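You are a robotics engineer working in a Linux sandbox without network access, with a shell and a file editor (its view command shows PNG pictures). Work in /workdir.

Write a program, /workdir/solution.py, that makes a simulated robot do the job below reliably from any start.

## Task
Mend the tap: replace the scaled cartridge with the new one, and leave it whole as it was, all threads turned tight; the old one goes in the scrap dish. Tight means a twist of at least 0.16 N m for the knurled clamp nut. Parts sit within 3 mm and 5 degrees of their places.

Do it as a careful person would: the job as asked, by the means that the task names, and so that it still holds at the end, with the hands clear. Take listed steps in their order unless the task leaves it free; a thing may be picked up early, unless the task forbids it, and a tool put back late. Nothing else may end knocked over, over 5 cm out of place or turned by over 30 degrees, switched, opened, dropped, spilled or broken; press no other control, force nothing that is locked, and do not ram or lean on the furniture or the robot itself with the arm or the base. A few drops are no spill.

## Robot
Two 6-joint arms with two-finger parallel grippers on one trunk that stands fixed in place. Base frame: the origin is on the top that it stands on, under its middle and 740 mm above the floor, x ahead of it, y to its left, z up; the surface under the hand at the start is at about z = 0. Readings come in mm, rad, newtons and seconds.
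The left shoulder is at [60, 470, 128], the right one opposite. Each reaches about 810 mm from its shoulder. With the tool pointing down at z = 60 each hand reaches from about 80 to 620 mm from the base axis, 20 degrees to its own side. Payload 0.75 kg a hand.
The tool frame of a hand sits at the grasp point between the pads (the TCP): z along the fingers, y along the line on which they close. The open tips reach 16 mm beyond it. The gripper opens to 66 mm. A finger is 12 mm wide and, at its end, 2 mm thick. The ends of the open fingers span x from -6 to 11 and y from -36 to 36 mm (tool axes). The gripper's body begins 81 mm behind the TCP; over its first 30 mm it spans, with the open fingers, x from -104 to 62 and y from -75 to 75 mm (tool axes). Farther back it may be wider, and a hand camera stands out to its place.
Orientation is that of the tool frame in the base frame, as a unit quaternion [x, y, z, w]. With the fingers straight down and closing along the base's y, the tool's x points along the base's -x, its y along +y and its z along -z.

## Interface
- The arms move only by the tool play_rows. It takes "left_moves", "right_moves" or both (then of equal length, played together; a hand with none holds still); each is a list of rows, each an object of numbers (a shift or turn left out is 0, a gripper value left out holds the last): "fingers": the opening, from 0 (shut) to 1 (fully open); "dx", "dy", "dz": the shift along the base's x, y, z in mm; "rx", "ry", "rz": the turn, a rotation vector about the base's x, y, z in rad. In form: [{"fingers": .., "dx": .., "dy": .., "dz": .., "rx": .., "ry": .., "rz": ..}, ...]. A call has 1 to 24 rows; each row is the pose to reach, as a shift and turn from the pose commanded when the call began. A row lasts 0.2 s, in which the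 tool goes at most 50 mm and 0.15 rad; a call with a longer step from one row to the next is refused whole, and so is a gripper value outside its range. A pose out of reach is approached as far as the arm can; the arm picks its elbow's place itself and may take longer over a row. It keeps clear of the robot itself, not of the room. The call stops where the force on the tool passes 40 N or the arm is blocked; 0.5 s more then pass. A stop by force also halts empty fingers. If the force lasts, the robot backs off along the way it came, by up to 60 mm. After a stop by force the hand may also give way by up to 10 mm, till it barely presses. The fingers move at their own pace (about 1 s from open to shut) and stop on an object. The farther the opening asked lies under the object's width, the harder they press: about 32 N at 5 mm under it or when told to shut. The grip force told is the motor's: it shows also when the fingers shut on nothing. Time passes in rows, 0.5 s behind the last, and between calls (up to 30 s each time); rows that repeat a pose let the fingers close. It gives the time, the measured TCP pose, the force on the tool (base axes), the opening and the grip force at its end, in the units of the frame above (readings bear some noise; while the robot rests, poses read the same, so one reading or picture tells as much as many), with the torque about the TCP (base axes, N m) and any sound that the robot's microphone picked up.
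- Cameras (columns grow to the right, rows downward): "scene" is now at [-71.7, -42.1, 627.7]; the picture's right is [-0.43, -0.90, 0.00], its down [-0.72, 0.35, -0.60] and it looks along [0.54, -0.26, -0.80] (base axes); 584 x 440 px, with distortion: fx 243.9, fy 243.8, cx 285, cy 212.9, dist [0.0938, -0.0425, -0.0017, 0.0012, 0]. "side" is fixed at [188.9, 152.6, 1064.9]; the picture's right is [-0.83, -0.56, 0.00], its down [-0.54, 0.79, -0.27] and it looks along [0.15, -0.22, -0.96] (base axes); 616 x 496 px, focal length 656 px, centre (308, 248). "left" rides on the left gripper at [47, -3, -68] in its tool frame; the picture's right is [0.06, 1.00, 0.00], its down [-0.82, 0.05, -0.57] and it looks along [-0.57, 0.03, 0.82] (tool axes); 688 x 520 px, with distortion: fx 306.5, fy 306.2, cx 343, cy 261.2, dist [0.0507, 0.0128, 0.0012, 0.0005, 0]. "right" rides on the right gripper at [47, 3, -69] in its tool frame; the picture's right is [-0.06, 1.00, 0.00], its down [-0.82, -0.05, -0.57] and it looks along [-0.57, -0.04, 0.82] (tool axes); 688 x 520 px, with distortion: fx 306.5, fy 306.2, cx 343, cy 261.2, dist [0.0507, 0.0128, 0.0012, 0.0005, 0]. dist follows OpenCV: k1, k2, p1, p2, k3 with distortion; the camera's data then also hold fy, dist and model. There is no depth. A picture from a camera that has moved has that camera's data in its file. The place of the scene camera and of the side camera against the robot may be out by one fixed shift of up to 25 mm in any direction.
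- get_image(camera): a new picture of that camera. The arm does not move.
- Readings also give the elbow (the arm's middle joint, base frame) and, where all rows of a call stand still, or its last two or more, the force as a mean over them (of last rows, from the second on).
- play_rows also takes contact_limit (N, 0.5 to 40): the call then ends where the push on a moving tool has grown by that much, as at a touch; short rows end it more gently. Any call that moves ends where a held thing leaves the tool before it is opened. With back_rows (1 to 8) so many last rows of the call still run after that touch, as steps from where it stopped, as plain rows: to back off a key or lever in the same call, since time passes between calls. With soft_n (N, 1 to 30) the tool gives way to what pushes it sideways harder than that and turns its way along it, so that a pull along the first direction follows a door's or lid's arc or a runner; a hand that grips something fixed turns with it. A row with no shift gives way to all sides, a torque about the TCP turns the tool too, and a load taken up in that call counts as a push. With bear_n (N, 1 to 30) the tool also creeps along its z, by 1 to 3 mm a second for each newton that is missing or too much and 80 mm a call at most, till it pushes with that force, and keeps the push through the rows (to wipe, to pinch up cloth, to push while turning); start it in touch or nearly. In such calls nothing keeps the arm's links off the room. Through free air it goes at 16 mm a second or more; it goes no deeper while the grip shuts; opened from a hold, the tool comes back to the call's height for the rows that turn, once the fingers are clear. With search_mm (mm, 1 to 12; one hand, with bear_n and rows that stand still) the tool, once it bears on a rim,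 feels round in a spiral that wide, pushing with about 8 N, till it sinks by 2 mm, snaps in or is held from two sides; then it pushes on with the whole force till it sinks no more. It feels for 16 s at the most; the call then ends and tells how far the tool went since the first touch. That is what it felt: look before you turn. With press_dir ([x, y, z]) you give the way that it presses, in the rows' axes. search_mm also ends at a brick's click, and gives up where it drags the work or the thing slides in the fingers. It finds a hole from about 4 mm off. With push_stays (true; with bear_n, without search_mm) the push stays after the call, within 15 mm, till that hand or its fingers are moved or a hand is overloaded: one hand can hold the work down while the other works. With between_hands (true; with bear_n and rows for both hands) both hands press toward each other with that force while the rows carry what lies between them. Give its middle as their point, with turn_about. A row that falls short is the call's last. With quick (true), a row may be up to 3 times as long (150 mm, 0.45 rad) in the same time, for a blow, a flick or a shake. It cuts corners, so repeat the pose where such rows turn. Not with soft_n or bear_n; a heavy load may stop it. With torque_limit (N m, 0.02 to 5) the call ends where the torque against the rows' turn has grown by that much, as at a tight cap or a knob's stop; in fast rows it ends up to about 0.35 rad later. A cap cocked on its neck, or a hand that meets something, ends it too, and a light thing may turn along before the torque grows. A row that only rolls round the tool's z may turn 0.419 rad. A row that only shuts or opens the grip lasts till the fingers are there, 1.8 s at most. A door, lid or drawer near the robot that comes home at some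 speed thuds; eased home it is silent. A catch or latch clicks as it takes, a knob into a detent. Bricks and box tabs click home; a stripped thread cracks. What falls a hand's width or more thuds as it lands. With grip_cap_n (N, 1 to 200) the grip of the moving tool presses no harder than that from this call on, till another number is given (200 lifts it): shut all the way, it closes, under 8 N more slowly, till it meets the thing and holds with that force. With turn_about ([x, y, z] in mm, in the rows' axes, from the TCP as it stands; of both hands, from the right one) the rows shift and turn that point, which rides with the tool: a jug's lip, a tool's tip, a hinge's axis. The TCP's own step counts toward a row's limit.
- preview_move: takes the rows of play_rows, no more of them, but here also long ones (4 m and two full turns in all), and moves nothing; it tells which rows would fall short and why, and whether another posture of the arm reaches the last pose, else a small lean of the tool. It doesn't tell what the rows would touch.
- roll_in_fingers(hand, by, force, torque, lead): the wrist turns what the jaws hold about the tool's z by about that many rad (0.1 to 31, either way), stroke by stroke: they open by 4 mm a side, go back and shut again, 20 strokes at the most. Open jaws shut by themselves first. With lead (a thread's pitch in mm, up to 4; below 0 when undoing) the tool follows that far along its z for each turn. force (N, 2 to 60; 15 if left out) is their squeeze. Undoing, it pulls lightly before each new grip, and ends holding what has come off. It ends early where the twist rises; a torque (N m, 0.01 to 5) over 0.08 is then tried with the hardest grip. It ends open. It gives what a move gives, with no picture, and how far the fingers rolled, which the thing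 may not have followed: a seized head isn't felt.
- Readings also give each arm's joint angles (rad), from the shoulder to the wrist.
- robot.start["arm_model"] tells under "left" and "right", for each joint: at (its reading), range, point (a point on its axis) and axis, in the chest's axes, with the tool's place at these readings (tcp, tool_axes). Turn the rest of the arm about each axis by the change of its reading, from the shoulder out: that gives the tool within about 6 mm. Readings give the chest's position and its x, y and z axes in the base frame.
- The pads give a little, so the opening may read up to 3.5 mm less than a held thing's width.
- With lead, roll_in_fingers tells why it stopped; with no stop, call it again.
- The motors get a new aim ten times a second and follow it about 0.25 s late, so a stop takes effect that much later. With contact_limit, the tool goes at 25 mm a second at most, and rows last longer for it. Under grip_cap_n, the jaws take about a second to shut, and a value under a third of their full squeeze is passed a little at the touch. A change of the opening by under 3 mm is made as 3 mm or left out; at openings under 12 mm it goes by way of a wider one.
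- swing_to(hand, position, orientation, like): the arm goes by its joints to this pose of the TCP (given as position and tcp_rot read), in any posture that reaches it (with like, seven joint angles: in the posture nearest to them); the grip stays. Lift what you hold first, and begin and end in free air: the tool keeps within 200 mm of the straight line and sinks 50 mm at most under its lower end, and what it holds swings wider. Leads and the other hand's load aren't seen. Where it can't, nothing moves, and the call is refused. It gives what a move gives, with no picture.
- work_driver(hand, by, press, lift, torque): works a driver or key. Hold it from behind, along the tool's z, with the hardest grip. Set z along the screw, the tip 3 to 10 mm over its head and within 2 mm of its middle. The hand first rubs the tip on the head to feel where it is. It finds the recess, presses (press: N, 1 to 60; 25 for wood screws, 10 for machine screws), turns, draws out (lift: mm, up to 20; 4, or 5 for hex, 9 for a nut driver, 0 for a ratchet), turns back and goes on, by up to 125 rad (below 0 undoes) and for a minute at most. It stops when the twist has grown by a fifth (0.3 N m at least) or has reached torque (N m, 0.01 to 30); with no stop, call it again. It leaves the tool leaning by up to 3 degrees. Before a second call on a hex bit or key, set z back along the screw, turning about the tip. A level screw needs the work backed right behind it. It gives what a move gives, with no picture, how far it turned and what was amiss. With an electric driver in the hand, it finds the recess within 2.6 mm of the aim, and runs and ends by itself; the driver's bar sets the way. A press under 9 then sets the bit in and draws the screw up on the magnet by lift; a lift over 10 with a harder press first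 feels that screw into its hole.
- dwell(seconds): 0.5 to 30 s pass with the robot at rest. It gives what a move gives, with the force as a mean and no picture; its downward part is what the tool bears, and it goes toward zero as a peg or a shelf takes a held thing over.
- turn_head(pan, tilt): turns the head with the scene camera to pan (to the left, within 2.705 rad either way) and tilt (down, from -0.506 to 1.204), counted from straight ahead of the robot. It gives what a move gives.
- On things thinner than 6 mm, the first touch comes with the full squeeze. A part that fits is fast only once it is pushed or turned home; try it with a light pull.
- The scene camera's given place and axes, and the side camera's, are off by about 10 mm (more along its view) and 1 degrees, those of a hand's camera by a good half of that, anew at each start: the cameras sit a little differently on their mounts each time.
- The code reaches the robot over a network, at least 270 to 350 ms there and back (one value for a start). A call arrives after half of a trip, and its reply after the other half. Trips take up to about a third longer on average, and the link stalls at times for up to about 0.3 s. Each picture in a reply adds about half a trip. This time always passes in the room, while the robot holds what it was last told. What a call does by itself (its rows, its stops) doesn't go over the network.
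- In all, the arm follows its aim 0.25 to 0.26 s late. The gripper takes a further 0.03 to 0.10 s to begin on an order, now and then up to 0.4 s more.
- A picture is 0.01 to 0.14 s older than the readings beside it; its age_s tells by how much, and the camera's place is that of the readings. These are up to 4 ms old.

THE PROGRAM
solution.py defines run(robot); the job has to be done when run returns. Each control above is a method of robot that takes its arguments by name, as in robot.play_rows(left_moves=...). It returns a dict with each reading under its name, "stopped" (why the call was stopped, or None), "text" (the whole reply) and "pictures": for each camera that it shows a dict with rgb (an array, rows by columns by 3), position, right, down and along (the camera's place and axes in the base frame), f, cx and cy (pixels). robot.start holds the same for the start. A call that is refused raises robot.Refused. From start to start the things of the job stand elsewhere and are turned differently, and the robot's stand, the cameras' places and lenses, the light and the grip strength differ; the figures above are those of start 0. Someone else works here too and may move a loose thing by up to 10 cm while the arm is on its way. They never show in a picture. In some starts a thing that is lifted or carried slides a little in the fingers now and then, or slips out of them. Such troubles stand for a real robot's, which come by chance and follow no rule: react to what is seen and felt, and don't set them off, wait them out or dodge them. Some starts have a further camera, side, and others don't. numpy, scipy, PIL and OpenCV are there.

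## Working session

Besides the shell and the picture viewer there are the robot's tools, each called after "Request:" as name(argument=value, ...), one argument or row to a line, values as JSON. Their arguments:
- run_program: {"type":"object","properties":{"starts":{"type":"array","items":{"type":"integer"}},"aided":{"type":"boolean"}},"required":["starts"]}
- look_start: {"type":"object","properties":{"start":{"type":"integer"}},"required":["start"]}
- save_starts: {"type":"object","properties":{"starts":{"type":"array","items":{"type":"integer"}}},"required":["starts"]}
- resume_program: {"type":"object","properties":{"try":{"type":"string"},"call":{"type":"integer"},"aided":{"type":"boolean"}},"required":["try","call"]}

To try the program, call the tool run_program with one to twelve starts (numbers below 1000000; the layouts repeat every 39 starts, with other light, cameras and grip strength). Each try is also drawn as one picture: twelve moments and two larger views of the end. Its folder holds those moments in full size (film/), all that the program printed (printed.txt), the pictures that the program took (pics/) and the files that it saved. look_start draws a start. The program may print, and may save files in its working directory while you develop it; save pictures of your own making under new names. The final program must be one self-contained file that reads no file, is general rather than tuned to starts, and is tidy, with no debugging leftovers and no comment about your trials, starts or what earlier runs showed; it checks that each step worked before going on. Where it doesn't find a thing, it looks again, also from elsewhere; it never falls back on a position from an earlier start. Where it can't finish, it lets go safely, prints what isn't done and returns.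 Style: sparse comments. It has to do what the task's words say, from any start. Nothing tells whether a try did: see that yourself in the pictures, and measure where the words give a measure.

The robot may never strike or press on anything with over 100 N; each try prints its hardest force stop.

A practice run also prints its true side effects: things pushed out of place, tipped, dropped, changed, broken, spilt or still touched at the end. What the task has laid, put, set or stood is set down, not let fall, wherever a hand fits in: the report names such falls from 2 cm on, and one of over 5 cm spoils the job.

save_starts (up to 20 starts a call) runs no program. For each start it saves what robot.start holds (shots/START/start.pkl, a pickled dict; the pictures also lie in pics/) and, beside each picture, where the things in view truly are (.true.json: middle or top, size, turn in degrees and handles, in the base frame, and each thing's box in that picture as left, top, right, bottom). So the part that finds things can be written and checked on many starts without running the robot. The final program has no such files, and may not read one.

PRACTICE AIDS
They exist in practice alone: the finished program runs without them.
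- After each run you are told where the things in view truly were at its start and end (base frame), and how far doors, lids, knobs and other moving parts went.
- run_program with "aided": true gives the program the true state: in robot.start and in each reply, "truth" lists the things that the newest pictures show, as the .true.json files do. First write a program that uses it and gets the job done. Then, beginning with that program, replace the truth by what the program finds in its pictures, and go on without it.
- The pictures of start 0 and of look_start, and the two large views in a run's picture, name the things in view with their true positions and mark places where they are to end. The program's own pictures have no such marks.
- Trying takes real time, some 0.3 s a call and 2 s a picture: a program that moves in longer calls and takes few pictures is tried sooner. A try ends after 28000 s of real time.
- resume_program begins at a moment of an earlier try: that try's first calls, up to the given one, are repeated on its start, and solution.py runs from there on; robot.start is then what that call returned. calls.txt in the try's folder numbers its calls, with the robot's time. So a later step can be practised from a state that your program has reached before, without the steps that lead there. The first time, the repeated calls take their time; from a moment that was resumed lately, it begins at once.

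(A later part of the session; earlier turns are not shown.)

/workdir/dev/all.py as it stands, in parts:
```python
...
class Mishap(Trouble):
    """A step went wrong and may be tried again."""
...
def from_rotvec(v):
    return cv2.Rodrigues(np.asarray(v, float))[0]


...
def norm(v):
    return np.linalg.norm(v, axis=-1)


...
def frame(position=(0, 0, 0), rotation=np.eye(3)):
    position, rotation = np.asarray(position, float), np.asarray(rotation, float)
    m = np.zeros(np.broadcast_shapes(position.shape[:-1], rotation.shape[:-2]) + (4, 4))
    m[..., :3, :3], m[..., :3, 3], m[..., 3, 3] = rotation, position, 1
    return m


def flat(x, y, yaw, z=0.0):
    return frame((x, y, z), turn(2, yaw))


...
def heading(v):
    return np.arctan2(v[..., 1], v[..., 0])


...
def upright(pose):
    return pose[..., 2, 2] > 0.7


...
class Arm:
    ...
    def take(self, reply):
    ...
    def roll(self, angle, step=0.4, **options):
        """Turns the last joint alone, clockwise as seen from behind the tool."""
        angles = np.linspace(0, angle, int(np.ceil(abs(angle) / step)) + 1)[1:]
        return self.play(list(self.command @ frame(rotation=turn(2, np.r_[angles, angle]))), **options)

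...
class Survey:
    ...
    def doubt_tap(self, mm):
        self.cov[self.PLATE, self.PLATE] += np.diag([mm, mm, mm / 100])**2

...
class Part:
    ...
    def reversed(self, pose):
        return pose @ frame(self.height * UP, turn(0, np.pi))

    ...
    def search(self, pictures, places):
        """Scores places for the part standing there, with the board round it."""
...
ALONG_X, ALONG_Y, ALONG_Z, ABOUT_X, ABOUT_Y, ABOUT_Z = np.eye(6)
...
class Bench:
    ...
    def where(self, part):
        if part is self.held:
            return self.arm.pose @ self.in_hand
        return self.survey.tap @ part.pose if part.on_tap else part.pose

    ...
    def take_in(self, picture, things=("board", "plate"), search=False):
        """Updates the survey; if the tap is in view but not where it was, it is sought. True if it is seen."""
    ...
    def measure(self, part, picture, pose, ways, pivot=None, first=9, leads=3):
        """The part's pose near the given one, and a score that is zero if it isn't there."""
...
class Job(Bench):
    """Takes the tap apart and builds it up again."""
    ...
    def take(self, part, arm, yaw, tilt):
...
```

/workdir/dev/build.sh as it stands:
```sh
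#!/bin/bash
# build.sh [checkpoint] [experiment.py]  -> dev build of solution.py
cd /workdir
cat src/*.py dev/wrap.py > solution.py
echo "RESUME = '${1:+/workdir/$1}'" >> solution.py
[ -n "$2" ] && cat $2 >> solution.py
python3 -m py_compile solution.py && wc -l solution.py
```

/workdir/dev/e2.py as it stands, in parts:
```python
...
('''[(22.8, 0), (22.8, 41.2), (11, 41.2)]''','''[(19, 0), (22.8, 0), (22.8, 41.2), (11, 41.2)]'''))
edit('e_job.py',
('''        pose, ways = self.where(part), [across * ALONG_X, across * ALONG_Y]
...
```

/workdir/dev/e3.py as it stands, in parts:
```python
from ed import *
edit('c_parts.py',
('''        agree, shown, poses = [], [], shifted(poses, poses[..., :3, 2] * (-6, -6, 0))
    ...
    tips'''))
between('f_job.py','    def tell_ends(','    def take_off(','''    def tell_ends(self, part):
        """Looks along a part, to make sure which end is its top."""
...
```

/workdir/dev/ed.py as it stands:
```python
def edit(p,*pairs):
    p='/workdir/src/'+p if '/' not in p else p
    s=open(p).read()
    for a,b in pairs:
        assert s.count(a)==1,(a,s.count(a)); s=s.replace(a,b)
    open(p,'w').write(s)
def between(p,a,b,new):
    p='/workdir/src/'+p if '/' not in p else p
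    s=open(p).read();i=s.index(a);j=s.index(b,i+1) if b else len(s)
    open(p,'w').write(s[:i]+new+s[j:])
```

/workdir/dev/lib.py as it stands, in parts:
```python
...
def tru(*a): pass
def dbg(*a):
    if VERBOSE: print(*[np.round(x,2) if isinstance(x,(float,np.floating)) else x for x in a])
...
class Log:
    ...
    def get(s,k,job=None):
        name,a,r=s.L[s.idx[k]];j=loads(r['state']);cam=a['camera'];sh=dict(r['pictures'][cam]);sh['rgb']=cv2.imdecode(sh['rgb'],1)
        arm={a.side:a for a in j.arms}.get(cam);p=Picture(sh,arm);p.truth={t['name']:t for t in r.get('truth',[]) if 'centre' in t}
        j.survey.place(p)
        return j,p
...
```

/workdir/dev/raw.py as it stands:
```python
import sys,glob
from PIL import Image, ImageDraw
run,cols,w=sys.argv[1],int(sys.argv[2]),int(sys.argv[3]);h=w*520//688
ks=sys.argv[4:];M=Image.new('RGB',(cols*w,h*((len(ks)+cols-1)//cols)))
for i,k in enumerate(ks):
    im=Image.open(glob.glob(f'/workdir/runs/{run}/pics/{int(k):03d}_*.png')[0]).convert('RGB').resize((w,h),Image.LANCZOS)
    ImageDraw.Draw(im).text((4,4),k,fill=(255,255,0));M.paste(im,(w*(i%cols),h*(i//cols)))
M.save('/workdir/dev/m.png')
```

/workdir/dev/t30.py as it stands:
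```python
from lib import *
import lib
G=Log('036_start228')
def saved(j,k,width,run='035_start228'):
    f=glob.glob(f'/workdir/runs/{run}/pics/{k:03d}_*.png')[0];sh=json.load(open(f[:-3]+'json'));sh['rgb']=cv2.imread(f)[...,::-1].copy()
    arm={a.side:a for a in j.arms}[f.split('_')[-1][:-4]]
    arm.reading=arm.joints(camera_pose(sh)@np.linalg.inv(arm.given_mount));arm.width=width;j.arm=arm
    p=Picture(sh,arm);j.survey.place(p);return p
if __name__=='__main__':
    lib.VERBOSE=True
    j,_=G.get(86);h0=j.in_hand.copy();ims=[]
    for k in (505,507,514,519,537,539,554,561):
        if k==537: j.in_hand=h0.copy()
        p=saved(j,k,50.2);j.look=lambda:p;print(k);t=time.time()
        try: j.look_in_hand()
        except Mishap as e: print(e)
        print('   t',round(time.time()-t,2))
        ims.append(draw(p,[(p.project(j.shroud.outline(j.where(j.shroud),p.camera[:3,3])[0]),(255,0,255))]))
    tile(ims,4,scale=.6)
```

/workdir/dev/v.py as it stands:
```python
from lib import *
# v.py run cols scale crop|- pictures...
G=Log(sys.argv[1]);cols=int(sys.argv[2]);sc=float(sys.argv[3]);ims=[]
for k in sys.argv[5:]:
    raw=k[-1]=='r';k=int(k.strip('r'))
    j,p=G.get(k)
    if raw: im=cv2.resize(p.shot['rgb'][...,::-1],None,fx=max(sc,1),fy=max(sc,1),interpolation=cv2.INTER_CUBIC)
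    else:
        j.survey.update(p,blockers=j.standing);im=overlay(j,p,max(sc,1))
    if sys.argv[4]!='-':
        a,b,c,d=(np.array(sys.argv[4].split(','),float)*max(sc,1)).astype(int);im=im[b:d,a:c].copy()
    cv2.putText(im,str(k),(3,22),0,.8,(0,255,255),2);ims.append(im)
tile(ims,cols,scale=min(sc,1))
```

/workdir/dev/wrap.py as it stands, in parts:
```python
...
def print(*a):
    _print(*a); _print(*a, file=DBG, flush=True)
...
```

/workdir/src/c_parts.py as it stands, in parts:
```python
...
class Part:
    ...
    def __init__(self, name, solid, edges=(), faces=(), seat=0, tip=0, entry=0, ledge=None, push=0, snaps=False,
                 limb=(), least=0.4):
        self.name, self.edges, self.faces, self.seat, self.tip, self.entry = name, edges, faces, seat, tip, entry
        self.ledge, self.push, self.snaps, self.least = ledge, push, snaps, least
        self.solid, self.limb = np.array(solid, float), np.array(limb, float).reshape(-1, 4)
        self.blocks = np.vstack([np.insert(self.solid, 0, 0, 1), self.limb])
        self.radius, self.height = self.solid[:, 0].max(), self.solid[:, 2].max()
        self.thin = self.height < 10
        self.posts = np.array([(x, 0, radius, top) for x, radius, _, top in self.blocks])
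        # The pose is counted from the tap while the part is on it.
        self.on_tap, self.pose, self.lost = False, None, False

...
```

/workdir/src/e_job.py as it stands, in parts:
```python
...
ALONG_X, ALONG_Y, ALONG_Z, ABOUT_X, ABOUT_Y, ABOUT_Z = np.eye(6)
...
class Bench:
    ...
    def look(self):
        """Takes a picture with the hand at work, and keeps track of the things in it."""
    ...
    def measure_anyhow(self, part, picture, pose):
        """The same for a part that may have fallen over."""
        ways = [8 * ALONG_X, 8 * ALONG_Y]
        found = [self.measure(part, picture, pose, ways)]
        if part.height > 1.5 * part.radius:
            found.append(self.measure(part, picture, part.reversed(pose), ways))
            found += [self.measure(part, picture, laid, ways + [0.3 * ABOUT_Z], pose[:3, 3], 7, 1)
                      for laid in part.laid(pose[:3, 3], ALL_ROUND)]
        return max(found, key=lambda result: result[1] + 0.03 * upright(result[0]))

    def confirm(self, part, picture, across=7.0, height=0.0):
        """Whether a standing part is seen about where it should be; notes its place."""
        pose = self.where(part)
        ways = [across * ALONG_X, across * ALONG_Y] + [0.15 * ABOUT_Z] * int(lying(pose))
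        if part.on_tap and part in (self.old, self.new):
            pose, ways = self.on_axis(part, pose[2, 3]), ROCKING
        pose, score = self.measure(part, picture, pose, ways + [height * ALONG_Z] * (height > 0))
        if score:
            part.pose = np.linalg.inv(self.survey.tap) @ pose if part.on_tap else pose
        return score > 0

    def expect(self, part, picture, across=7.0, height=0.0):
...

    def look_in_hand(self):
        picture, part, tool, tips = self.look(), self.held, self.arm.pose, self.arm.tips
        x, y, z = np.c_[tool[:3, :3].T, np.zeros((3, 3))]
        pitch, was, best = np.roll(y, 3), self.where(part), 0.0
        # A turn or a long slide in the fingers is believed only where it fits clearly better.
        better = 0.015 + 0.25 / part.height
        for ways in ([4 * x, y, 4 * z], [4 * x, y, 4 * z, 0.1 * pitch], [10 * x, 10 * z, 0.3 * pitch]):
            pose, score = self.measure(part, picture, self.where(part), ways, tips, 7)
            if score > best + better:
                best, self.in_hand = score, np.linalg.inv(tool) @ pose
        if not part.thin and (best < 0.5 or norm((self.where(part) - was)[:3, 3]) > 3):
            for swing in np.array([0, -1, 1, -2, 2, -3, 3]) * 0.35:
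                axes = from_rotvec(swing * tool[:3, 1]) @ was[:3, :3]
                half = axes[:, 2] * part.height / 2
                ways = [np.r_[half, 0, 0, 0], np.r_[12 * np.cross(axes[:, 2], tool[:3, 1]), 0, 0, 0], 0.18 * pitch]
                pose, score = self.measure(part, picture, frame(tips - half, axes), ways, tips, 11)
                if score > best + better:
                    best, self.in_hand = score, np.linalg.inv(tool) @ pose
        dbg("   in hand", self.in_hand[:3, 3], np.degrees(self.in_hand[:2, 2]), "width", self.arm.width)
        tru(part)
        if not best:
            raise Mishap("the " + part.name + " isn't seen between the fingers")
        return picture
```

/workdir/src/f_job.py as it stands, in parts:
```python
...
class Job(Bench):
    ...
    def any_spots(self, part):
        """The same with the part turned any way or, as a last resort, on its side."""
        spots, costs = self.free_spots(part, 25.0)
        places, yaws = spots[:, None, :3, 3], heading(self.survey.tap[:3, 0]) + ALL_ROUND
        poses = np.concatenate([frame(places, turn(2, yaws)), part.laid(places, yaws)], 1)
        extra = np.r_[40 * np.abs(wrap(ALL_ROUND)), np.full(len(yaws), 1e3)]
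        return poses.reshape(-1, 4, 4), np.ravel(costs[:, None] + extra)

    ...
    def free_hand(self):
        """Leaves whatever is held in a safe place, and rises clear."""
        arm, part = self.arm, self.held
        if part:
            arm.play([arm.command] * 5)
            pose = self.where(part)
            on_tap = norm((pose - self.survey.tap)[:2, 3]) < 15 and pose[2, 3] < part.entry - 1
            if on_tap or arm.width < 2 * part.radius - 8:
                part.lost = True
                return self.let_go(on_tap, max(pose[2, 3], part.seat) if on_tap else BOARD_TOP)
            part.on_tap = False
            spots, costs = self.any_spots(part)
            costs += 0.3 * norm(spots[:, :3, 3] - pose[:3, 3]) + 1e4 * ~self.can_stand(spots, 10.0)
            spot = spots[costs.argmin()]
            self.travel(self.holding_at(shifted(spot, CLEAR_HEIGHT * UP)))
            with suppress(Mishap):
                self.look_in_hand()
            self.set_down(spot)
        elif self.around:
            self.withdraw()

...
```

View /workdir/dev/m.png

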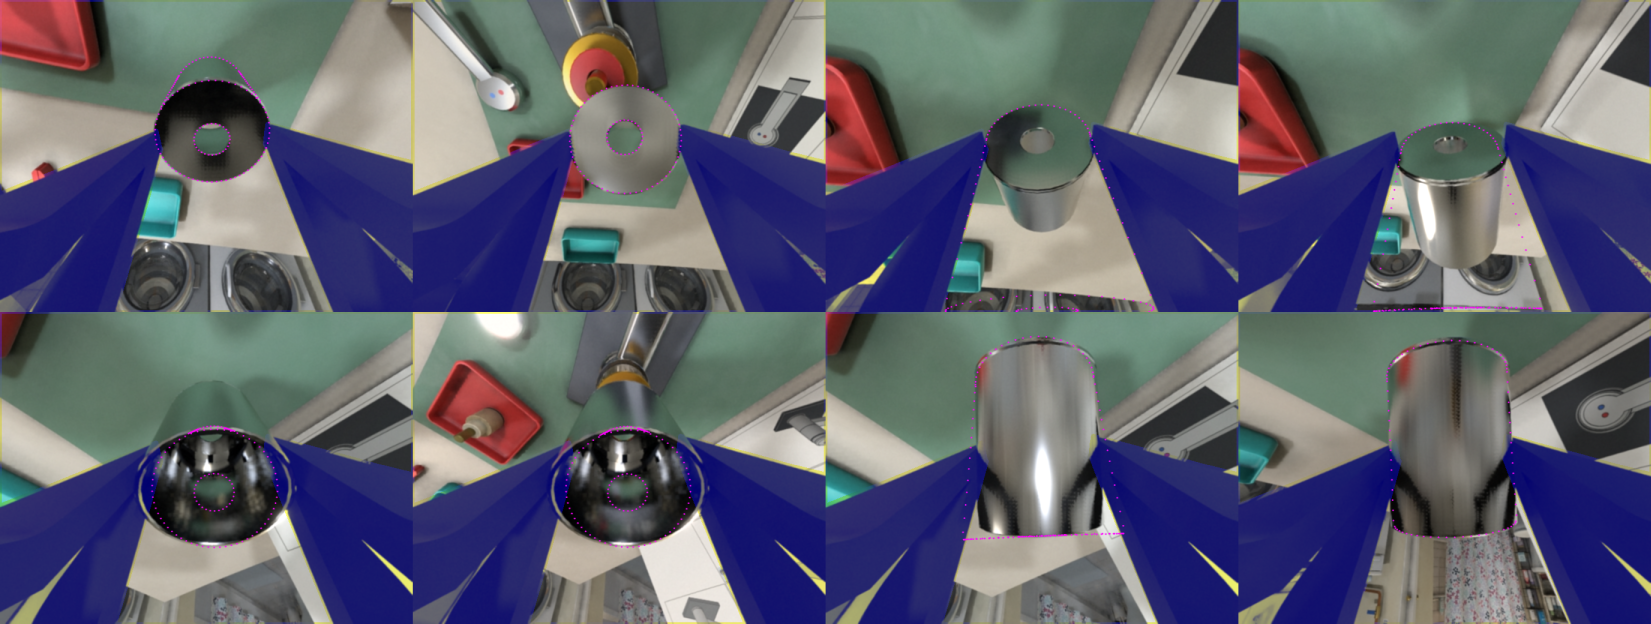

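```bash
cd /workdir/dev && cat > t31.py <<'E'
from lib import *
def narrow(j,p):
    part,tool,tips=j.held,j.arm.pose,j.arm.tips
    x,y,z=np.c_[tool[:3,:3].T,np.zeros((3,3))];pitch,was,best=np.roll(y,3),j.where(part),0.
    for ways in ([4*x,y,4*z],[4*x,y,4*z,.1*pitch],[10*x,10*z,.3*pitch]):
        pose,score=j.measure(part,p,j.where(part),ways,tips,7)
        if score>best+.015+.25/part.height: best,j.in_hand=score,np.linalg.inv(tool)@pose
    return was,best
def wide(j,p,was):
    part,tool,tips=j.held,j.arm.pose,j.arm.tips;out=[]
    for swing in np.array([0,-1,1,-2,2])*.35:
        axes=from_rotvec(swing*tool[:3,1])@was[:3,:3]
        slack=axes[:,2]*(part.height-part.tip)/2
        ways=[np.r_[slack,0,0,0],np.r_[10*np.cross(axes[:,2],tool[:3,1]),0,0,0],np.r_[0,0,0,.18*tool[:3,1]]]
        out.append(j.measure(part,p,frame(tips-slack-axes[:,2]*part.tip,axes),ways,tips))
    return out
if __name__=='__main__':
  for run in sys.argv[1:]:
    G=Log(run);last=None
    for k in range(18,G.n+1):
        try: j,p=G.get(k)
        except Exception as e: continue
        if not p.arm: continue
        if j.held and not j.held.thin:
            if last==(j.held.name,k-1): continue
            last=j.held.name,k
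            j.take_in(p);was,best=narrow(j,p);now=j.where(j.held);W=wide(j,p,was)
            far=[s for pose,s in W if norm((pose-now)[:3,3])>5 or norm((pose-now)[:3,2])>.15]
            print('H',run,k,j.held.name.replace(' ','_'),round(best,3),round(norm((now-was)[:3,3]),1),round(max(far,default=0),3),round(max(s for _,s in W),3),flush=True)
        elif not j.held:
            for part in (j.shroud,j.nut):
                if not part.on_tap and upright(part.pose) and norm((part.pose[:3,3]-j.arm.tips)[:2])<25:
                    j.take_in(p);w=[7*ALONG_X,7*ALONG_Y]
                    a,s=j.measure(part,p,part.pose,w);r=j.measure(part,p,part.reversed(a),w)[1]
                    print('R',run,k,part.name.replace(' ','_'),round(s,3),round(r,3),round(j.arm.tips[2]),flush=True)
E
export OMP_NUM_THREADS=1 OPENBLAS_NUM_THREADS=1
(timeout 560 python3 t31.py 033_start159 033_start189 033_start43 033_start46 033_start48 033_start50 036_start200 030_start122 030_start127 030_start137 > o1.txt 2>&1 &
timeout 560 python3 t31.py 033_start51 033_start52 036_start228 027_start103 027_start111 027_start112 027_start47 027_start62 030_start145 030_start151 > o2.txt 2>&1; wait)
cat o1.txt o2.txt | python3 -c "
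import sys,numpy as np,collections
L=[l.split() for l in sys.stdin];print(len(L),len({l[1] for l in L if l[0] in 'HR'}))
for n in sorted({l[3] for l in L if l[0]=='H'}):
    A=np.array([l[4:] for l in L if l[0]=='H' and l[3]==n],float);print(n,len(A),'best',np.percentile(A[:,0],[0,5,50]).round(2),'moved',np.percentile(A[:,1],[50,95,100]).round(1),'far-best',np.sort(A[:,2]-A[:,0])[-4:].round(3))
for n in sorted({l[3] for l in L if l[0]=='R'}):
    A=np.array([l[4:] for l in L if l[0]=='R' and l[3]==n],float);print(n,len(A),'rev-up',np.sort(A[:,1]-A[:,0])[-8:].round(3),np.median(A[:,1]-A[:,0]))
"
```

```text
337 20
clamp_nut 59 best [0.59 0.59 0.63] moved [ 0.7  1.4 19.8] far-best [-0.084 -0.083 -0.058 -0.049]
lever 40 best [0.52 0.56 0.62] moved [0.5 1.5 8.3] far-best [-0.103 -0.101 -0.082 -0.08 ]
new_cartridge 24 best [0.56 0.57 0.6 ] moved [1.2 1.8 1.9] far-best [-0.134 -0.125 -0.106 -0.102]
old_cartridge 26 best [0.51 0.52 0.55] moved [1.  1.6 4.6] far-best [-0.051 -0.037 -0.033 -0.015]
shroud 58 best [0.47 0.56 0.62] moved [ 0.3  1.  24.5] far-best [-0.058 -0.055 -0.033  0.139]
clamp_nut 70 rev-up [0. 0. 0. 0. 0. 0. 0. 0.] -0.22350000000000003
shroud 60 rev-up [-0.11  -0.108 -0.098 -0.098 -0.097 -0.084  0.     0.   ] -0.13949999999999999
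```

```bash
cd /workdir/dev && cat o1.txt o2.txt | awk '$1=="H" && $6>3'; cat o1.txt o2.txt | awk '$1=="R" && $5==0' | head -12; cat > t32.py <<'E'
from t30 import *
from t31 import narrow,wide
j,_=G.get(86);h0=j.in_hand.copy()
for k in (505,507,514):
    p=saved(j,k,50.2);j.in_hand=h0.copy();was,b=narrow(j,p);print(k,round(b,2),[round(s,2) for _,s in wide(j,p,was)])
j.held=None
for k,xy in ((528,(450,-170)),(530,(450,-170)),(533,(450,-170)),(577,(448,-226)),(580,(448,-226))):
    p=saved(j,k,66);w=[7*ALONG_X,7*ALONG_Y];part=j.shroud
    a,s=j.measure(part,p,flat(*xy,0,8),w);r=j.measure(part,p,part.reversed(a),w)[1];print(k,a[:3,3],round(s,3),round(r,3))
E
python3 t32.py
```

```text
H 036_start200 20 lever 0.598 8.3 0.437 0.619
H 033_start51 51 old_cartridge 0.554 4.6 0.346 0.542
H 036_start228 25 shroud 0.473 24.5 0.612 0.612
H 027_start111 76 clamp_nut 0.624 19.8 0.566 0.624
R 027_start111 41 clamp_nut 0.0 0.0 172
R 027_start111 78 clamp_nut 0.0 0.0 88
R 027_start111 79 clamp_nut 0.0 0.0 88
R 027_start111 84 clamp_nut 0.0 0.0 90
R 027_start111 85 clamp_nut 0.0 0.0 90
R 027_start111 90 clamp_nut 0.0 0.0 90
R 027_start111 91 clamp_nut 0.0 0.0 90
R 027_start111 96 clamp_nut 0.0 0.0 90
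R 027_start111 97 clamp_nut 0.0 0.0 90
R 027_start111 102 clamp_nut 0.0 0.0 89
R 027_start62 83 shroud 0.0 0.0 99
R 027_start62 84 shroud 0.0 0.0 99
505 0.5 [np.float64(0.61), np.float64(0.54), np.float64(0.43), np.float64(0.5), np.float64(0.33)]
507 0.34 [np.float64(0.47), np.float64(0.51), 0.0, np.float64(0.64), np.float64(0.35)]
514 0.0 [0.0, 0.0, 0.0, 0.0, 0.0]
528 [ 452.48 -170.2     8.  ] 0.473 0.623
530 [ 452.07 -170.04    8.  ] 0.5 0.577
533 [ 452.29 -169.62    8.  ] 0.423 0.542
577 [ 451.07 -223.55    8.  ] 0.503 0.595
580 [ 450.68 -223.51    8.  ] 0.449 0.589
```

```bash
cd /workdir/dev && grep -E " p2[4-7] " ../runs/036_start228/dbg.txt | cut -c1-140; grep -E " p(19|20|21) " ../runs/036_start200/dbg.txt | cut -c1-140; python3 v.py 036_start228 4 0.6 - 24r 25r 26 27
```

```text
  67 p24     look 31 31 [354.57 -40.64] 114.87 [ 0.2   0.07  0.06  0.15  0.01 -0.08]
  67 p24     measure shroud outline 0.57 colour 1.0 [ 0.26 -0.37  0.  ] tilt [0. 0.] spin 0.0 at [355.12 -41.56  98.  ]
  67 p24        settle 0 [ 0.22 -0.01 -3.47] [ 0.3   0.09 -0.16]
  68 p24        settle 1 [ 0.35 -0.06 -0.48] [ 0.32  0.07 -0.18]
  69 p24     grip 50.2
  70 p24        drive lag 0.85 res 4.12 went 3.15 miss [0.14 0.65] z 147.27 F [ 4.1  5.8 -4.6] 50.2 poppop
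  71 p24        drive lag 0.0 res -0.33 went 10.58 miss [-0.58  0.25] z 157.85 F [ -9.2 -14.8  -5.5] 50.2 poppop
  72 p24        drive lag 0.0 res -0.76 went 9.08 miss [-0.32  0.64] z 166.93 F [-10.1 -14.6  -5.3] 50.8 poppop
  74 p25     look 32 32 [354.65 -40.9 ] 114.99 [0.29 0.32 0.23 0.3  0.1  0.01]
  74 p25     measure shroud outline 0.3 colour 0.82 [ 0.16 -0.41 -1.15] tilt [-0.17 -0.01] spin 0.0 at [355.12 -43.29 181.38]
  74 p25     measure shroud outline 0.35 colour 0.85 [ 1.2  -6.    0.05] tilt [-1.64  7.43] spin 0.0 at [356.17 -48.88 182.59]
  74 p25     measure shroud outline 0.47 colour 0.87 [  2.56 -12.73 -15.39] tilt [-3.74 18.05] spin 0.0 at [358.73 -61.61 167.19]
  74 p25     in hand [-15.22   0.02  61.55] [18.12 -0.01] width 50.6
  77 p26     look 0 0 [354.58 -40.78] 114.98 [-0.26 -0.49 -0.9   0.13 -0.68  0.06]
  77 p26     measure shroud outline 0.43 colour 1.0 [ 0.02  0.02 -0.04] tilt [-0.25  0.18] spin 0.0 at [ 423.41 -275.02   92.5 ]
  77 p26     measure shroud outline 0.46 colour 1.0 [-0.91  4.58 -1.18] tilt [ 0.55 -4.1 ] spin 0.0 at [ 422.5  -270.44   91.32]
  77 p26     measure shroud outline 0.64 colour 1.0 [-2.95 15.59  2.24] tilt [  3.22 -18.21] spin 0.0 at [ 419.56 -254.85   93.56]
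  77 p26     in hand [ 4.62 -0.   67.01] [-0.61 -0.01] width 50.6
  77 p26        settle 0 [  1.44 -19.94 -82.06] [-18.54  -3.31   0.15]
  78 p26        settle 1 [ 0.5  -1.06 -6.89] [-0.64  0.47  0.12]
  79 p26        settle 2 [ 0.13 -1.03 -0.61] [-0.55  0.51  0.04]
  80 p26        drive lag 0.38 res 1.1 went 2.62 miss [-0.36 -0.08] z 76.5 F [2.4 0.4 3.5] 50.6 poppop
  81 p26        drive lag 2.59 res 7.24 went 0.79 miss [0.01 0.07] z 75.71 F [2.6 2.  9.8] 50.6 poppop
  82 p26        drive lag 5.28 res 13.0 went 0.31 miss [-0.23 -0.11] z 75.41 F [ 4.2  2.1 15.8] 50.6 poppop
  82 p26     down at [ 421.23 -273.59    8.4 ]
  86 p27     look 0 0 [354.53 -40.76] 114.98 [ 0.15 -0.09 -0.29  0.12 -0.24  0.01]
  86 p27     measure shroud outline 0.61 colour 1.0 [-1.21 -0.93  0.  ] tilt [0. 0.] spin 0.0 at [ 420.02 -274.51    8.  ]
  86 p27  == 3 take off the limiter ring t 183 real 283
  86 p27   plan limiter ring park right [70.55  4.  ] [223.66  84.2    8.  ]
  45 p19     look 19 19 [357.56  16.18] 69.27 [-0.49 -0.57 -0.55 -0.2  -0.37  0.14]
  45 p19     measure lever outline 0.65 colour 1.0 [ 0.24 -0.3   0.  ] tilt [0. 0.] spin 0.03 at [357.2   16.07 160.  ]
  45 p19        settle 0 [-0.55  0.42 -1.17] [-0.11 -0.15  0.26]
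  46 p19     grip 47.1
  47 p19        drive lag 4.14 res 0.08 went -0.14 miss [0.19 0.05] z 181.75 F [-11.2  16.9  -6.9] 47.1 
  48 p19        drive lag 10.99 res 5.88 went 0.16 miss [ 0.25 -0.03] z 181.91 F [-13.3  16.8 -13.1] 47.1 
  49 p19        drive lag 17.92 res -0.7 went 0.07 miss [0.24 0.1 ] z 181.98 F [ 0.2 -1.6 -1. ] 47.1 
  50 p19        drive lag 24.78 res 11.82 went 0.14 miss [0.33 0.17] z 182.12 F [-11.4  15.  -18.6] 47.1 
  51 p19        drive lag 31.53 res 12.77 went 0.25 miss [0.39 0.27] z 182.36 F [ -9.4  13.4 -19. ] 47.1 
  52 p19        drive lag 31.63 res 19.06 went 6.91 miss [-0.04  2.01] z 189.27 F [ -7.8  12.  -25.1] 47.2 
  53 p19        drive lag 34.03 res 18.39 went 1.09 miss [-0.    2.29] z 190.37 F [ -3.7   5.6 -22.6] 46.8 
  54 p19        drive lag 15.01 res 4.09 went 22.53 miss [0.25 4.34] z 212.89 F [ 1.9 -1.5 -5.7] 46.8 pop
  56 p20     look 16 16 [356.96  15.75] 69.16 [-0.56 -0.44 -0.33 -0.38 -0.16  0.09]
  56 p20     measure lever outline 0.6 colour 1.0 [ 0.26  1.24 -8.19] tilt [-0.62  2.82] spin -1.5 at [356.52  12.77 182.68]
  56 p20     measure lever outline 0.62 colour 1.0 [-0.26 -0.52 -0.33] tilt [-0.65  3.4 ] spin 0.15 at [356.25  12.25 182.35]
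  56 p20     measure lever outline 0.61 colour 1.0 [ 0.   -0.07 -0.06] tilt [-0.63  3.06] spin 0.02 at [356.52  12.7  182.62]
  56 p20     in hand [ 7.86  0.25 29.21] [-8.09  0.12] width 46.8
  58 p21     look 35 42 [358.08  15.69] 69.18 [ 0.73 -0.34 -0.09  0.64  0.04  0.12]
  58 p21     measure lever outline 0.56 colour 1.0 [-0.18 -0.44 -0.35] tilt [-0.25  0.47] spin -0.03 at [216.87  97.78  91.96]
  58 p21     measure lever outline 0.57 colour 1.0 [ 0.07 -0.23 -0.27] tilt [-0.35  1.7 ] spin 0.36 at [216.94  97.55  91.69]
  58 p21     measure lever outline 0.57 colour 1.0 [ 0.02 -0.29 -0.32] tilt [-0.35  1.7 ] spin 0.41 at [216.89  97.49  91.64]
  58 p21     in hand [ 7.49  0.03 29.61] [-8.09  0.12] width 46.8
  58 p21        settle 0 [  1.35   1.2  -80.46] [0.47 0.25 0.04]
  59 p21        settle 1 [-1.98 -0.31 -3.76] [-0.04  0.01 -0.33]
  60 p21        settle 2 [-2.09  0.14 -1.64] [-0.01  0.03 -0.34]
  61 p21        drive lag 0.0 res 0.7 went 3.9 miss [ 0.07 -0.53] z 39.61 F [ 0.3 -2.2  3.1] 46.8 pop
  62 p21        drive lag 1.24 res 5.12 went 1.76 miss [-0.11 -0.03] z 37.85 F [-0.1  0.1  7.4] 46.8 pop
  63 p21        drive lag 3.9 res 13.38 went 0.34 miss [-0.16  0.26] z 37.52 F [ 0.9 -0.1 16.1] 46.8 pop
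  63 p21     down at [220.51  98.52   7.13]
```

View /workdir/dev/m.png

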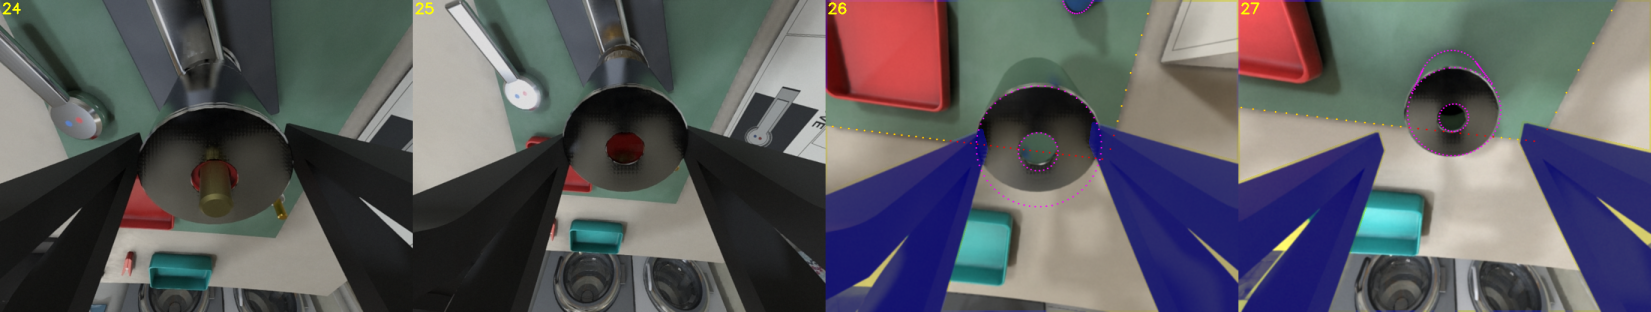

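```bash
cd /workdir/dev && grep -h -A3 "left the tool" ../runs/*/dbg.txt | cut -c1-190 | head -40; cat > t33.py <<'E'
from lib import *
for run in ('027_start111','026_start59','029_start111','032_start111'):
    G=Log(run)
    for i,(n,a,r) in enumerate(G.L):
        if r.get('stopped') and 'left the tool' in r['stopped']:
            s='left' if 'left hand' in r['stopped'] else 'right'
            print(run,i,[(l[0][:4],l[2].get(s+'_gripper_width')) for l in G.L[i-1:i+4]])
E
python3 t33.py
```

```text
turn [296.3, -53.5, 140.7] q7 0.948 Fz 3.0 Mz 0.01 0.0 stopped in row 8 (right hand): the held thing left the tool; the commanded pose is now the measured one       [326.0, -67.0, 129.0] 61.
turn [296.9, -53.3, 142.6] q7 -1.876 Fz 1.8 Mz 0.0 0.0 None       [326.0, -67.0, 129.0] 28.0 0 [108.0, 149.0]
pull [296.8, -54.8, 144.6] q7 -1.876 Fz -4.0 Mz -0.01 0.0 None       [326.0, -67.0, 129.0] 28.0 0 [108.0, 149.0]
back [297.2, -54.0, 144.8] q7 -1.874 Fz 3.1 Mz 0.0 0.0 None       [326.0, -67.0, 129.0] 27.0 0 [108.0, 149.0]
--
 163 p40     STOP stopped in row 5 (right hand): the held thing left the tool; the commanded pose is now the measured one 8.6 [357.5  -40.17 183.04]
Trying again: the right arm stopped: stopped in row 5 (right hand): the held thing left the tool; the commanded pose is now the measured one
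 167 p40  == 4 take off the clamp nut t 330 real 508
 168 p41     look 57 64 [354.77 -42.5 ] 114.96 [ 0.11 -0.15 -0.04 -0.01  0.1  -0.08]
 168 p41    find clamp nut 0.46 [413.32 -20.66]
--
 419 p79     STOP stopped in row 6 (right hand): the held thing left the tool; the commanded pose is now the measured one 0.0 [ 468.52 -165.05   83.01]
Trying again: the right arm stopped: stopped in row 6 (right hand): the held thing left the tool; the commanded pose is now the measured one
 423 p79     resync [ -0.29 -10.64  -0.4    0.66   0.34   2.16]
real 1500 cpu 46 calls 425 pics 79 t 779
027_start111 162 [('play', 44.2), ('play', 8.6), ('play', 8.6), ('play', 8.6), ('play', 63.8)]
```

```bash
cd /workdir/dev && python3 - <<'E'
from ed import *
between('e_job.py','    def look_in_hand(self):',None,'''    def measure_slid(self, part, picture, pose):
        """Measures a held part that may have slid as far as to its top, and swung about the fingertips."""
        tips, pinch, found = self.arm.tips, self.arm.pose[:3, 1], []
        for swing in np.linspace(-0.7, 0.7, 5):
            axes = from_rotvec(swing * pinch) @ pose[:3, :3]
            start = frame(tips - axes[:, 2] * (part.height + part.tip) / 2, axes)
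            ways = [np.r_[axes[:, 2] * (part.height - part.tip) / 2, 0, 0, 0],
                    np.r_[10 * np.cross(axes[:, 2], pinch), 0, 0, 0], np.r_[0, 0, 0, 0.18 * pinch]]
            found.append(self.measure(part, picture, start, ways, tips, 11))
        return max(found, key=lambda result: result[1])

    def look_in_hand(self):
        picture, part, tool = self.look(), self.held, self.arm.pose
        x, y, z = np.c_[tool[:3, :3].T, np.zeros((3, 3))]
        pitch, was, best = np.roll(y, 3), self.where(part), 0.0
        # A turn or a long slide in the fingers is believed only where it fits clearly better.
        for ways in ([4 * x, y, 4 * z], [4 * x, y, 4 * z, 0.1 * pitch], [10 * x, 10 * z, 0.3 * pitch]):
            pose, score = self.measure(part, picture, self.where(part), ways, self.arm.tips, 7)
            if score > best + 0.015 + 0.25 / part.height:
                best, self.in_hand = score, np.linalg.inv(tool) @ pose
        if not part.thin and (best < 0.5 or norm((self.where(part) - was)[:3, 3]) > 3):
            pose, score = self.measure_slid(part, picture, was)
            if score > max(best, 0.45) + 0.03:
                best, self.in_hand = score, np.linalg.inv(tool) @ pose
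        dbg("   in hand", self.in_hand[:3, 3], np.degrees(self.in_hand[:2, 2]), "width", self.arm.width)
        tru(part)
        if not best:
            raise Mishap("the " + part.name + " isn't seen between the fingers")
        return picture
''')
edit('e_job.py',('        if part.height > 1.5 * part.radius:\n','        if part.tall:\n'),
('''        pose, score = self.measure(part, picture, pose, ways + [height * ALONG_Z] * (height > 0))
        if score:
''','''        pose, score = self.measure(part, picture, pose, ways + [height * ALONG_Z] * (height > 0))
        if part.tall and upright(pose) and not part.on_tap:
            score *= score > self.measure(part, picture, part.reversed(pose), ways)[1]
        if score:
'''))
edit('c_parts.py',('        self.thin = self.height < 10\n','        self.thin, self.tall = self.height < 10, self.height > 1.5 * self.radius\n'))
edit('f_job.py',('arm.width < 2 * part.radius - 8:\n','arm.width < 2 * part.solid[:, 0].min() - 8:\n'),
('''            part.on_tap = False
            spots, costs = self.any_spots(part)
''','''            part.on_tap = False
            with suppress(Mishap):
                self.look_in_hand()
            spots, costs = self.any_spots(part)
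'''))
E
python3 t30.py | grep -v measure | cut -c1-100; cat mkck.py; cat x22.py; sed -n 450,456p ../runs/035_start228/calls.txt; python3 - <<'E'
from lib import *
G=Log('036_start228');j,p=G.get(86)
for q in j.parts: print(q.name,q.on_tap,q.pose[:3,3],np.degrees(heading(q.pose[:3,0])))
E
```

```text
505
   in hand [ 3.66 -0.25 74.39] [0.62 0.25] width 50.2
   t 1.38
507
   in hand [-38.86  -0.26  57.32] [41.13  0.25] width 50.2
   t 1.3
514
   in hand [-38.86  -0.26  57.32] [41.13  0.25] width 50.2
the shroud isn't seen between the fingers
   t 1.31
519
   in hand [-60.4   -0.28  12.7 ] [57.27  0.25] width 50.2
   t 1.26
537
   in hand [ 2.18 -0.31 46.16] [-0.12  0.25] width 50.2
   t 1.3
539
   in hand [ 2.35 -0.21 46.03] [-0.12  0.25] width 50.2
   t 0.5
554
   in hand [29.05 -0.13 32.6 ] [-44.58   0.25] width 50.2
   t 1.45
561
   in hand [29.05 -0.41 32.6 ] [-44.58   0.25] width 50.2
   t 0.31
# mkck.py run call step : checkpoint from the picture taken at that call
from lib import *
import io
run,call,step=sys.argv[1],int(sys.argv[2]),int(sys.argv[3])
d=glob.glob(f'/workdir/runs/{run}*')[0]
n0=min(int(f.split('_')[-1][:-4]) for f in glob.glob(d+'/ck*.pkl'))
G=Log(run);name,k,r=G.L[call-n0-1];assert name=='get_image',name
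pickle.dump(('state',r['state'],call,step),open(f'{d}/st_{call}.pkl','wb'));print(f'{d}/st_{call}.pkl')
def trial(job, off, stir):
    part = job.ring
    if not job.held:
        job.stand_up(part)
        job.take(part, *job.plan(part, job.on_axis(part, part.seat)[None], np.zeros(1), True, steep=True)[:3])
        job.travel(job.holding_at(job.on_axis(part, job.stack_top() + 10)))
        job.look_in_hand()
        job.hover(job.on_axis(part, job.stack_top() + 10), 2.0, 6.0)
    arm = job.arm
    x = unit(arm.pose[:3, 0] * (1, 1, 0)); y = np.cross(UP, x)
    true_axis = job.on_axis
    job.on_axis = lambda p, h: shifted(true_axis(p, h), off[0] * x + off[1] * y)
    try: ok = job.push_on(part, stir)
    finally: del job.on_axis
    h = job.where(part)[2, 3]
    arm.relax()
    arm.rise(part.entry + 12 - job.where(part)[2, 3])
    job.look_in_hand()
    lean = np.degrees(job.where(part)[:3, 2] @ x)
    print('TRIAL', off, stir, ok, round(h, 1), 'lean', round(lean, 1), job.in_hand[:3, 3])
    if abs(lean) > 9 or job.in_hand[2, 3] < 18:
        arm.rise(25); job.free_hand()
TODO = [(off, s) for s in (True, False) for off in ((1.6, 0), (-1.6, 0), (0, 1.6), (1.3, -1.3))]
def trials(job):
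    while TODO:
        trial(job, *TODO.pop(0))
    return True
def _steps(job):
    return [('x', None)] * 10 + [('trials', partial(trials, job))]
450 851.0 s play_rows
451 851.4 s get_image
452 853.7 s play_rows
453 857.4 s play_rows
454 857.8 s get_image
455 862.5 s play_rows
456 862.9 s get_image
tap True [0. 0. 0.] 0.0
lever False [224.81 -96.12   8.  ] 114.50950952373114
shroud False [ 419.94 -274.43    8.  ] 115.0007669551578
limiter ring True [ -0.62   1.01 149.  ] -4.829837473416449e-16
clamp nut True [ -0.1    0.05 104.  ] -6.642234512065875e-16
thrust collar True [ -1.3   -0.16 134.  ] 8.939364410160816e-16
old cartridge False [ 271.94 -223.57   12.  ] 114.91809947640085
new cartridge True [ 0.  0. 98.] 0.0024684952355894835
scrap dish False [ 270. -224.    8.] 0.0
```

```bash
cd /workdir/dev && python3 mkck.py 036_start228 443 11 && cat > x23.py <<'E'
_persist = Job.persist
SYNC = [1]
def _p(job, step):
    if SYNC:
        SYNC.pop()
        for a in job.arms:
            a.take(REC.start); a.command = a.tool(a.reading + a.sag); a.in_step = False
        job.survey.doubt_tap(4.0)
        if job.arm.width > 60:
            job.held = job.around = None; job.shroud.pose = flat(452, -170, 2.0, 8)
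    return _persist(job, step)
Job.persist = _p
E
cd .. && dev/build.sh runs/036_start228/st_443.pkl dev/x23.py
```

```text
/workdir/runs/036_start228/st_443.pkl
1857 solution.py
```

Request:
resume_program(
  try="035_start228",
  call=453,
)

```text
start 228: the program ran to its end; ended at 1050 s after 115 calls; force stops 0; side effects: none; picture: runs/037_start228/film.png
truly, at the start (base frame, mm): mixer tap body middle [337.0, -14.0, 62.0], turned -65.0 degrees; new cartridge middle [444.0, -160.0, 45.0], turned -152.0 degrees; chrome shroud middle [351.0, -44.0, 129.0], turned -65.0 degrees; tap lever middle [336.0, -11.0, 179.0], turned -65.0 degrees; scrap dish top [267.0, -228.0, 12.0], turned -90.0 degrees; scrap dish middle [267.0, -228.0, 19.0], turned -90.0 degrees; green work board middle [345.0, 23.0, 4.0], turned -90.0 degrees; peg middle [225.0, -450.0, 8.0], turned -100.0 degrees; peg tray middle [340.0, -460.0, 15.0], turned -90.0 degrees; leaflet middle [635.0, 4.0, 133.0], turned -90.0 degrees
truly, at the end (base frame, mm): mixer tap body middle [337.0, -14.0, 62.0], turned -65.0 degrees; new cartridge middle [351.0, -44.0, 135.0], turned -153.0 degrees; chrome shroud middle [351.0, -44.0, 129.0], turned -66.0 degrees; tap lever middle [335.0, -11.0, 179.0], turned -64.0 degrees; scaled cartridge middle [268.0, -226.0, 49.0], turned -66.0 degrees; scrap dish top [267.0, -228.0, 12.0], turned -90.0 degrees; blue pyjama top middle [360.0, 542.0, 36.0], its own corners (two of the hem, then the upper outer ends) [[355.0, 621.0, 5.0], [364.0, 549.0, 5.0], [261.0, 492.0, 5.0], [436.0, 596.0, 5.0]], the middle of its top edge [338.0, 458.0, 9.0], 20% lying open; washing tub middle [350.0, 545.0, 42.0], turned 180.0 degrees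; peg tray middle [340.0, -460.0, 15.0], turned -90.0 degrees; peg middle [225.0, -450.0, 8.0], turned -100.0 degrees; scrap dish middle [267.0, -228.0, 19.0], turned -90.0 degrees
real 306 cpu 12 calls 115 pics 16 t 1050
```

Request:
resume_program(
  try="035_start228",
  call=475,
)

```text
start 228: the program ran to its end; ended at 1239 s after 165 calls; force stops 0; side effects: none; picture: runs/038_start228/film.png
truly, at the start (base frame, mm): mixer tap body middle [337.0, -14.0, 62.0], turned -65.0 degrees; new cartridge middle [444.0, -160.0, 45.0], turned -152.0 degrees; chrome shroud middle [351.0, -44.0, 129.0], turned -65.0 degrees; tap lever middle [336.0, -11.0, 179.0], turned -65.0 degrees; scrap dish top [267.0, -228.0, 12.0], turned -90.0 degrees; scrap dish middle [267.0, -228.0, 19.0], turned -90.0 degrees; green work board middle [345.0, 23.0, 4.0], turned -90.0 degrees; peg middle [225.0, -450.0, 8.0], turned -100.0 degrees; peg tray middle [340.0, -460.0, 15.0], turned -90.0 degrees; leaflet middle [635.0, 4.0, 133.0], turned -90.0 degrees
truly, at the end (base frame, mm): mixer tap body middle [337.0, -14.0, 62.0], turned -65.0 degrees; new cartridge middle [350.0, -43.0, 135.0], turned -153.0 degrees; heat limiter ring middle [350.0, -43.0, 153.0], turned -80.0 degrees; knurled clamp nut middle [351.0, -43.0, 125.0], turned 120.0 degrees; chrome shroud middle [351.0, -43.0, 129.0], turned 149.0 degrees; tap lever middle [335.0, -11.0, 179.0], turned -65.0 degrees; scaled cartridge middle [267.0, -226.0, 49.0], turned -66.0 degrees; scrap dish top [267.0, -227.0, 12.0], turned -90.0 degrees; blue pyjama top middle [360.0, 542.0, 36.0], its own corners (two of the hem, then the upper outer ends) [[355.0, 621.0, 5.0], [364.0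, 549.0, 5.0], [261.0, 492.0, 5.0], [436.0, 596.0, 5.0]], the middle of its top edge [338.0, 458.0, 9.0], 20% lying open; washing tub middle [350.0, 545.0, 42.0], turned 180.0 degrees; peg tray middle [340.0, -460.0, 15.0], turned -90.0 degrees; peg middle [225.0, -450.0, 8.0], turned -100.0 degrees; scrap dish middle [267.0, -227.0, 19.0], turned -90.0 degrees
Trying again: the shroud isn't where it should be
real 484 cpu 22 calls 165 pics 35 t 1239
```

```bash
cd /workdir && python3 dev/final.py && python3 - <<'E'
import re,numpy as np,glob
for f in ['runs/036_start200/dbg.txt','runs/033_start46/dbg.txt']:
    last=None;step=''
    for l in open(f):
        if '==' in l: step=l.split('==')[1][:32]
        m=re.search(r'(\d+) p(\d+) +look \d+ \d+ \[ *(\S+) +(\S+) *\] (\S+)',l)
        if m:
            v=np.array(m.groups()[2:],float)
            if last is not None and int(m[2])>17 and (np.hypot(*(v-last)[:2])>1.8 or abs(v[2]-last[2])>1): print(f[5:17],step,m[1],m[2],(v-last).round(1))
            last=v
E
ls runs/035_start200/pics | grep png | tail -26 | tr '\n' ' '; python3 dev/raw.py 035_start200 6 280 $(ls runs/035_start200/pics | grep png | tail -18 | cut -c1-3)
```

```text
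1738 lines; longest 120 over 120: 0 docstrings 75 comments 8
unused ['run']
036_start200  6 put the old cartridge in the  209 49 [ 0.3 -2.1  0.2]
036_start200  7 fit the new cartridge t 459 r 238 54 [ 1.9 -1.3  0.2]
036_start200  7 fit the new cartridge t 459 r 246 57 [-2.8  0.  -0.2]
036_start200  8 fit the thrust collar t 517 r 284 62 [ 0.2  2.1 -0.1]
036_start200  9 fit the clamp nut t 590 real  366 75 [-5.4 -0.  -3.2]
033_start46/  4 take off the clamp nut t 224  108 33 [-0.5  1.9 -0.2]
033_start46/  4 take off the clamp nut t 224  171 43 [ 0.4 -1.8 -0. ]
033_start46/  5 take off the thrust collar t  173 44 [-1.7  2.3  0. ]
033_start46/  6 put the old cartridge in the  196 49 [-0.3 -2.5  0.2]
033_start46/  6 put the old cartridge in the  218 53 [0.6 1.7 0. ]
033_start46/  7 fit the new cartridge t 440 r 229 57 [-2.8 -0.4 -0.1]
033_start46/  8 fit the thrust collar t 497 r 256 59 [0.2 2.6 0.1]
033_start46/  9 fit the clamp nut t 575 real  294 65 [ 1.5 -1.7  0.1]
033_start46/  9 fit the clamp nut t 575 real  302 68 [-1.8  2.2 -0. ]
033_start46/  9 fit the clamp nut t 575 real  350 75 [-5.9 -0.8 -3.8]
454_left.png 476_left.png 478_left.png 482_left.png 486_left.png 488_left.png 491_left.png 512_left.png 531_left.png 533_left.png 537_left.png 541_left.png 543_left.png 560_left.png 562_left.png 564_left.png 569_left.png 571_left.png 586_left.png 601_left.png 603_left.png 605_left.png 614_left.png 616_left.png 636_left.png 650_left.png 
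```

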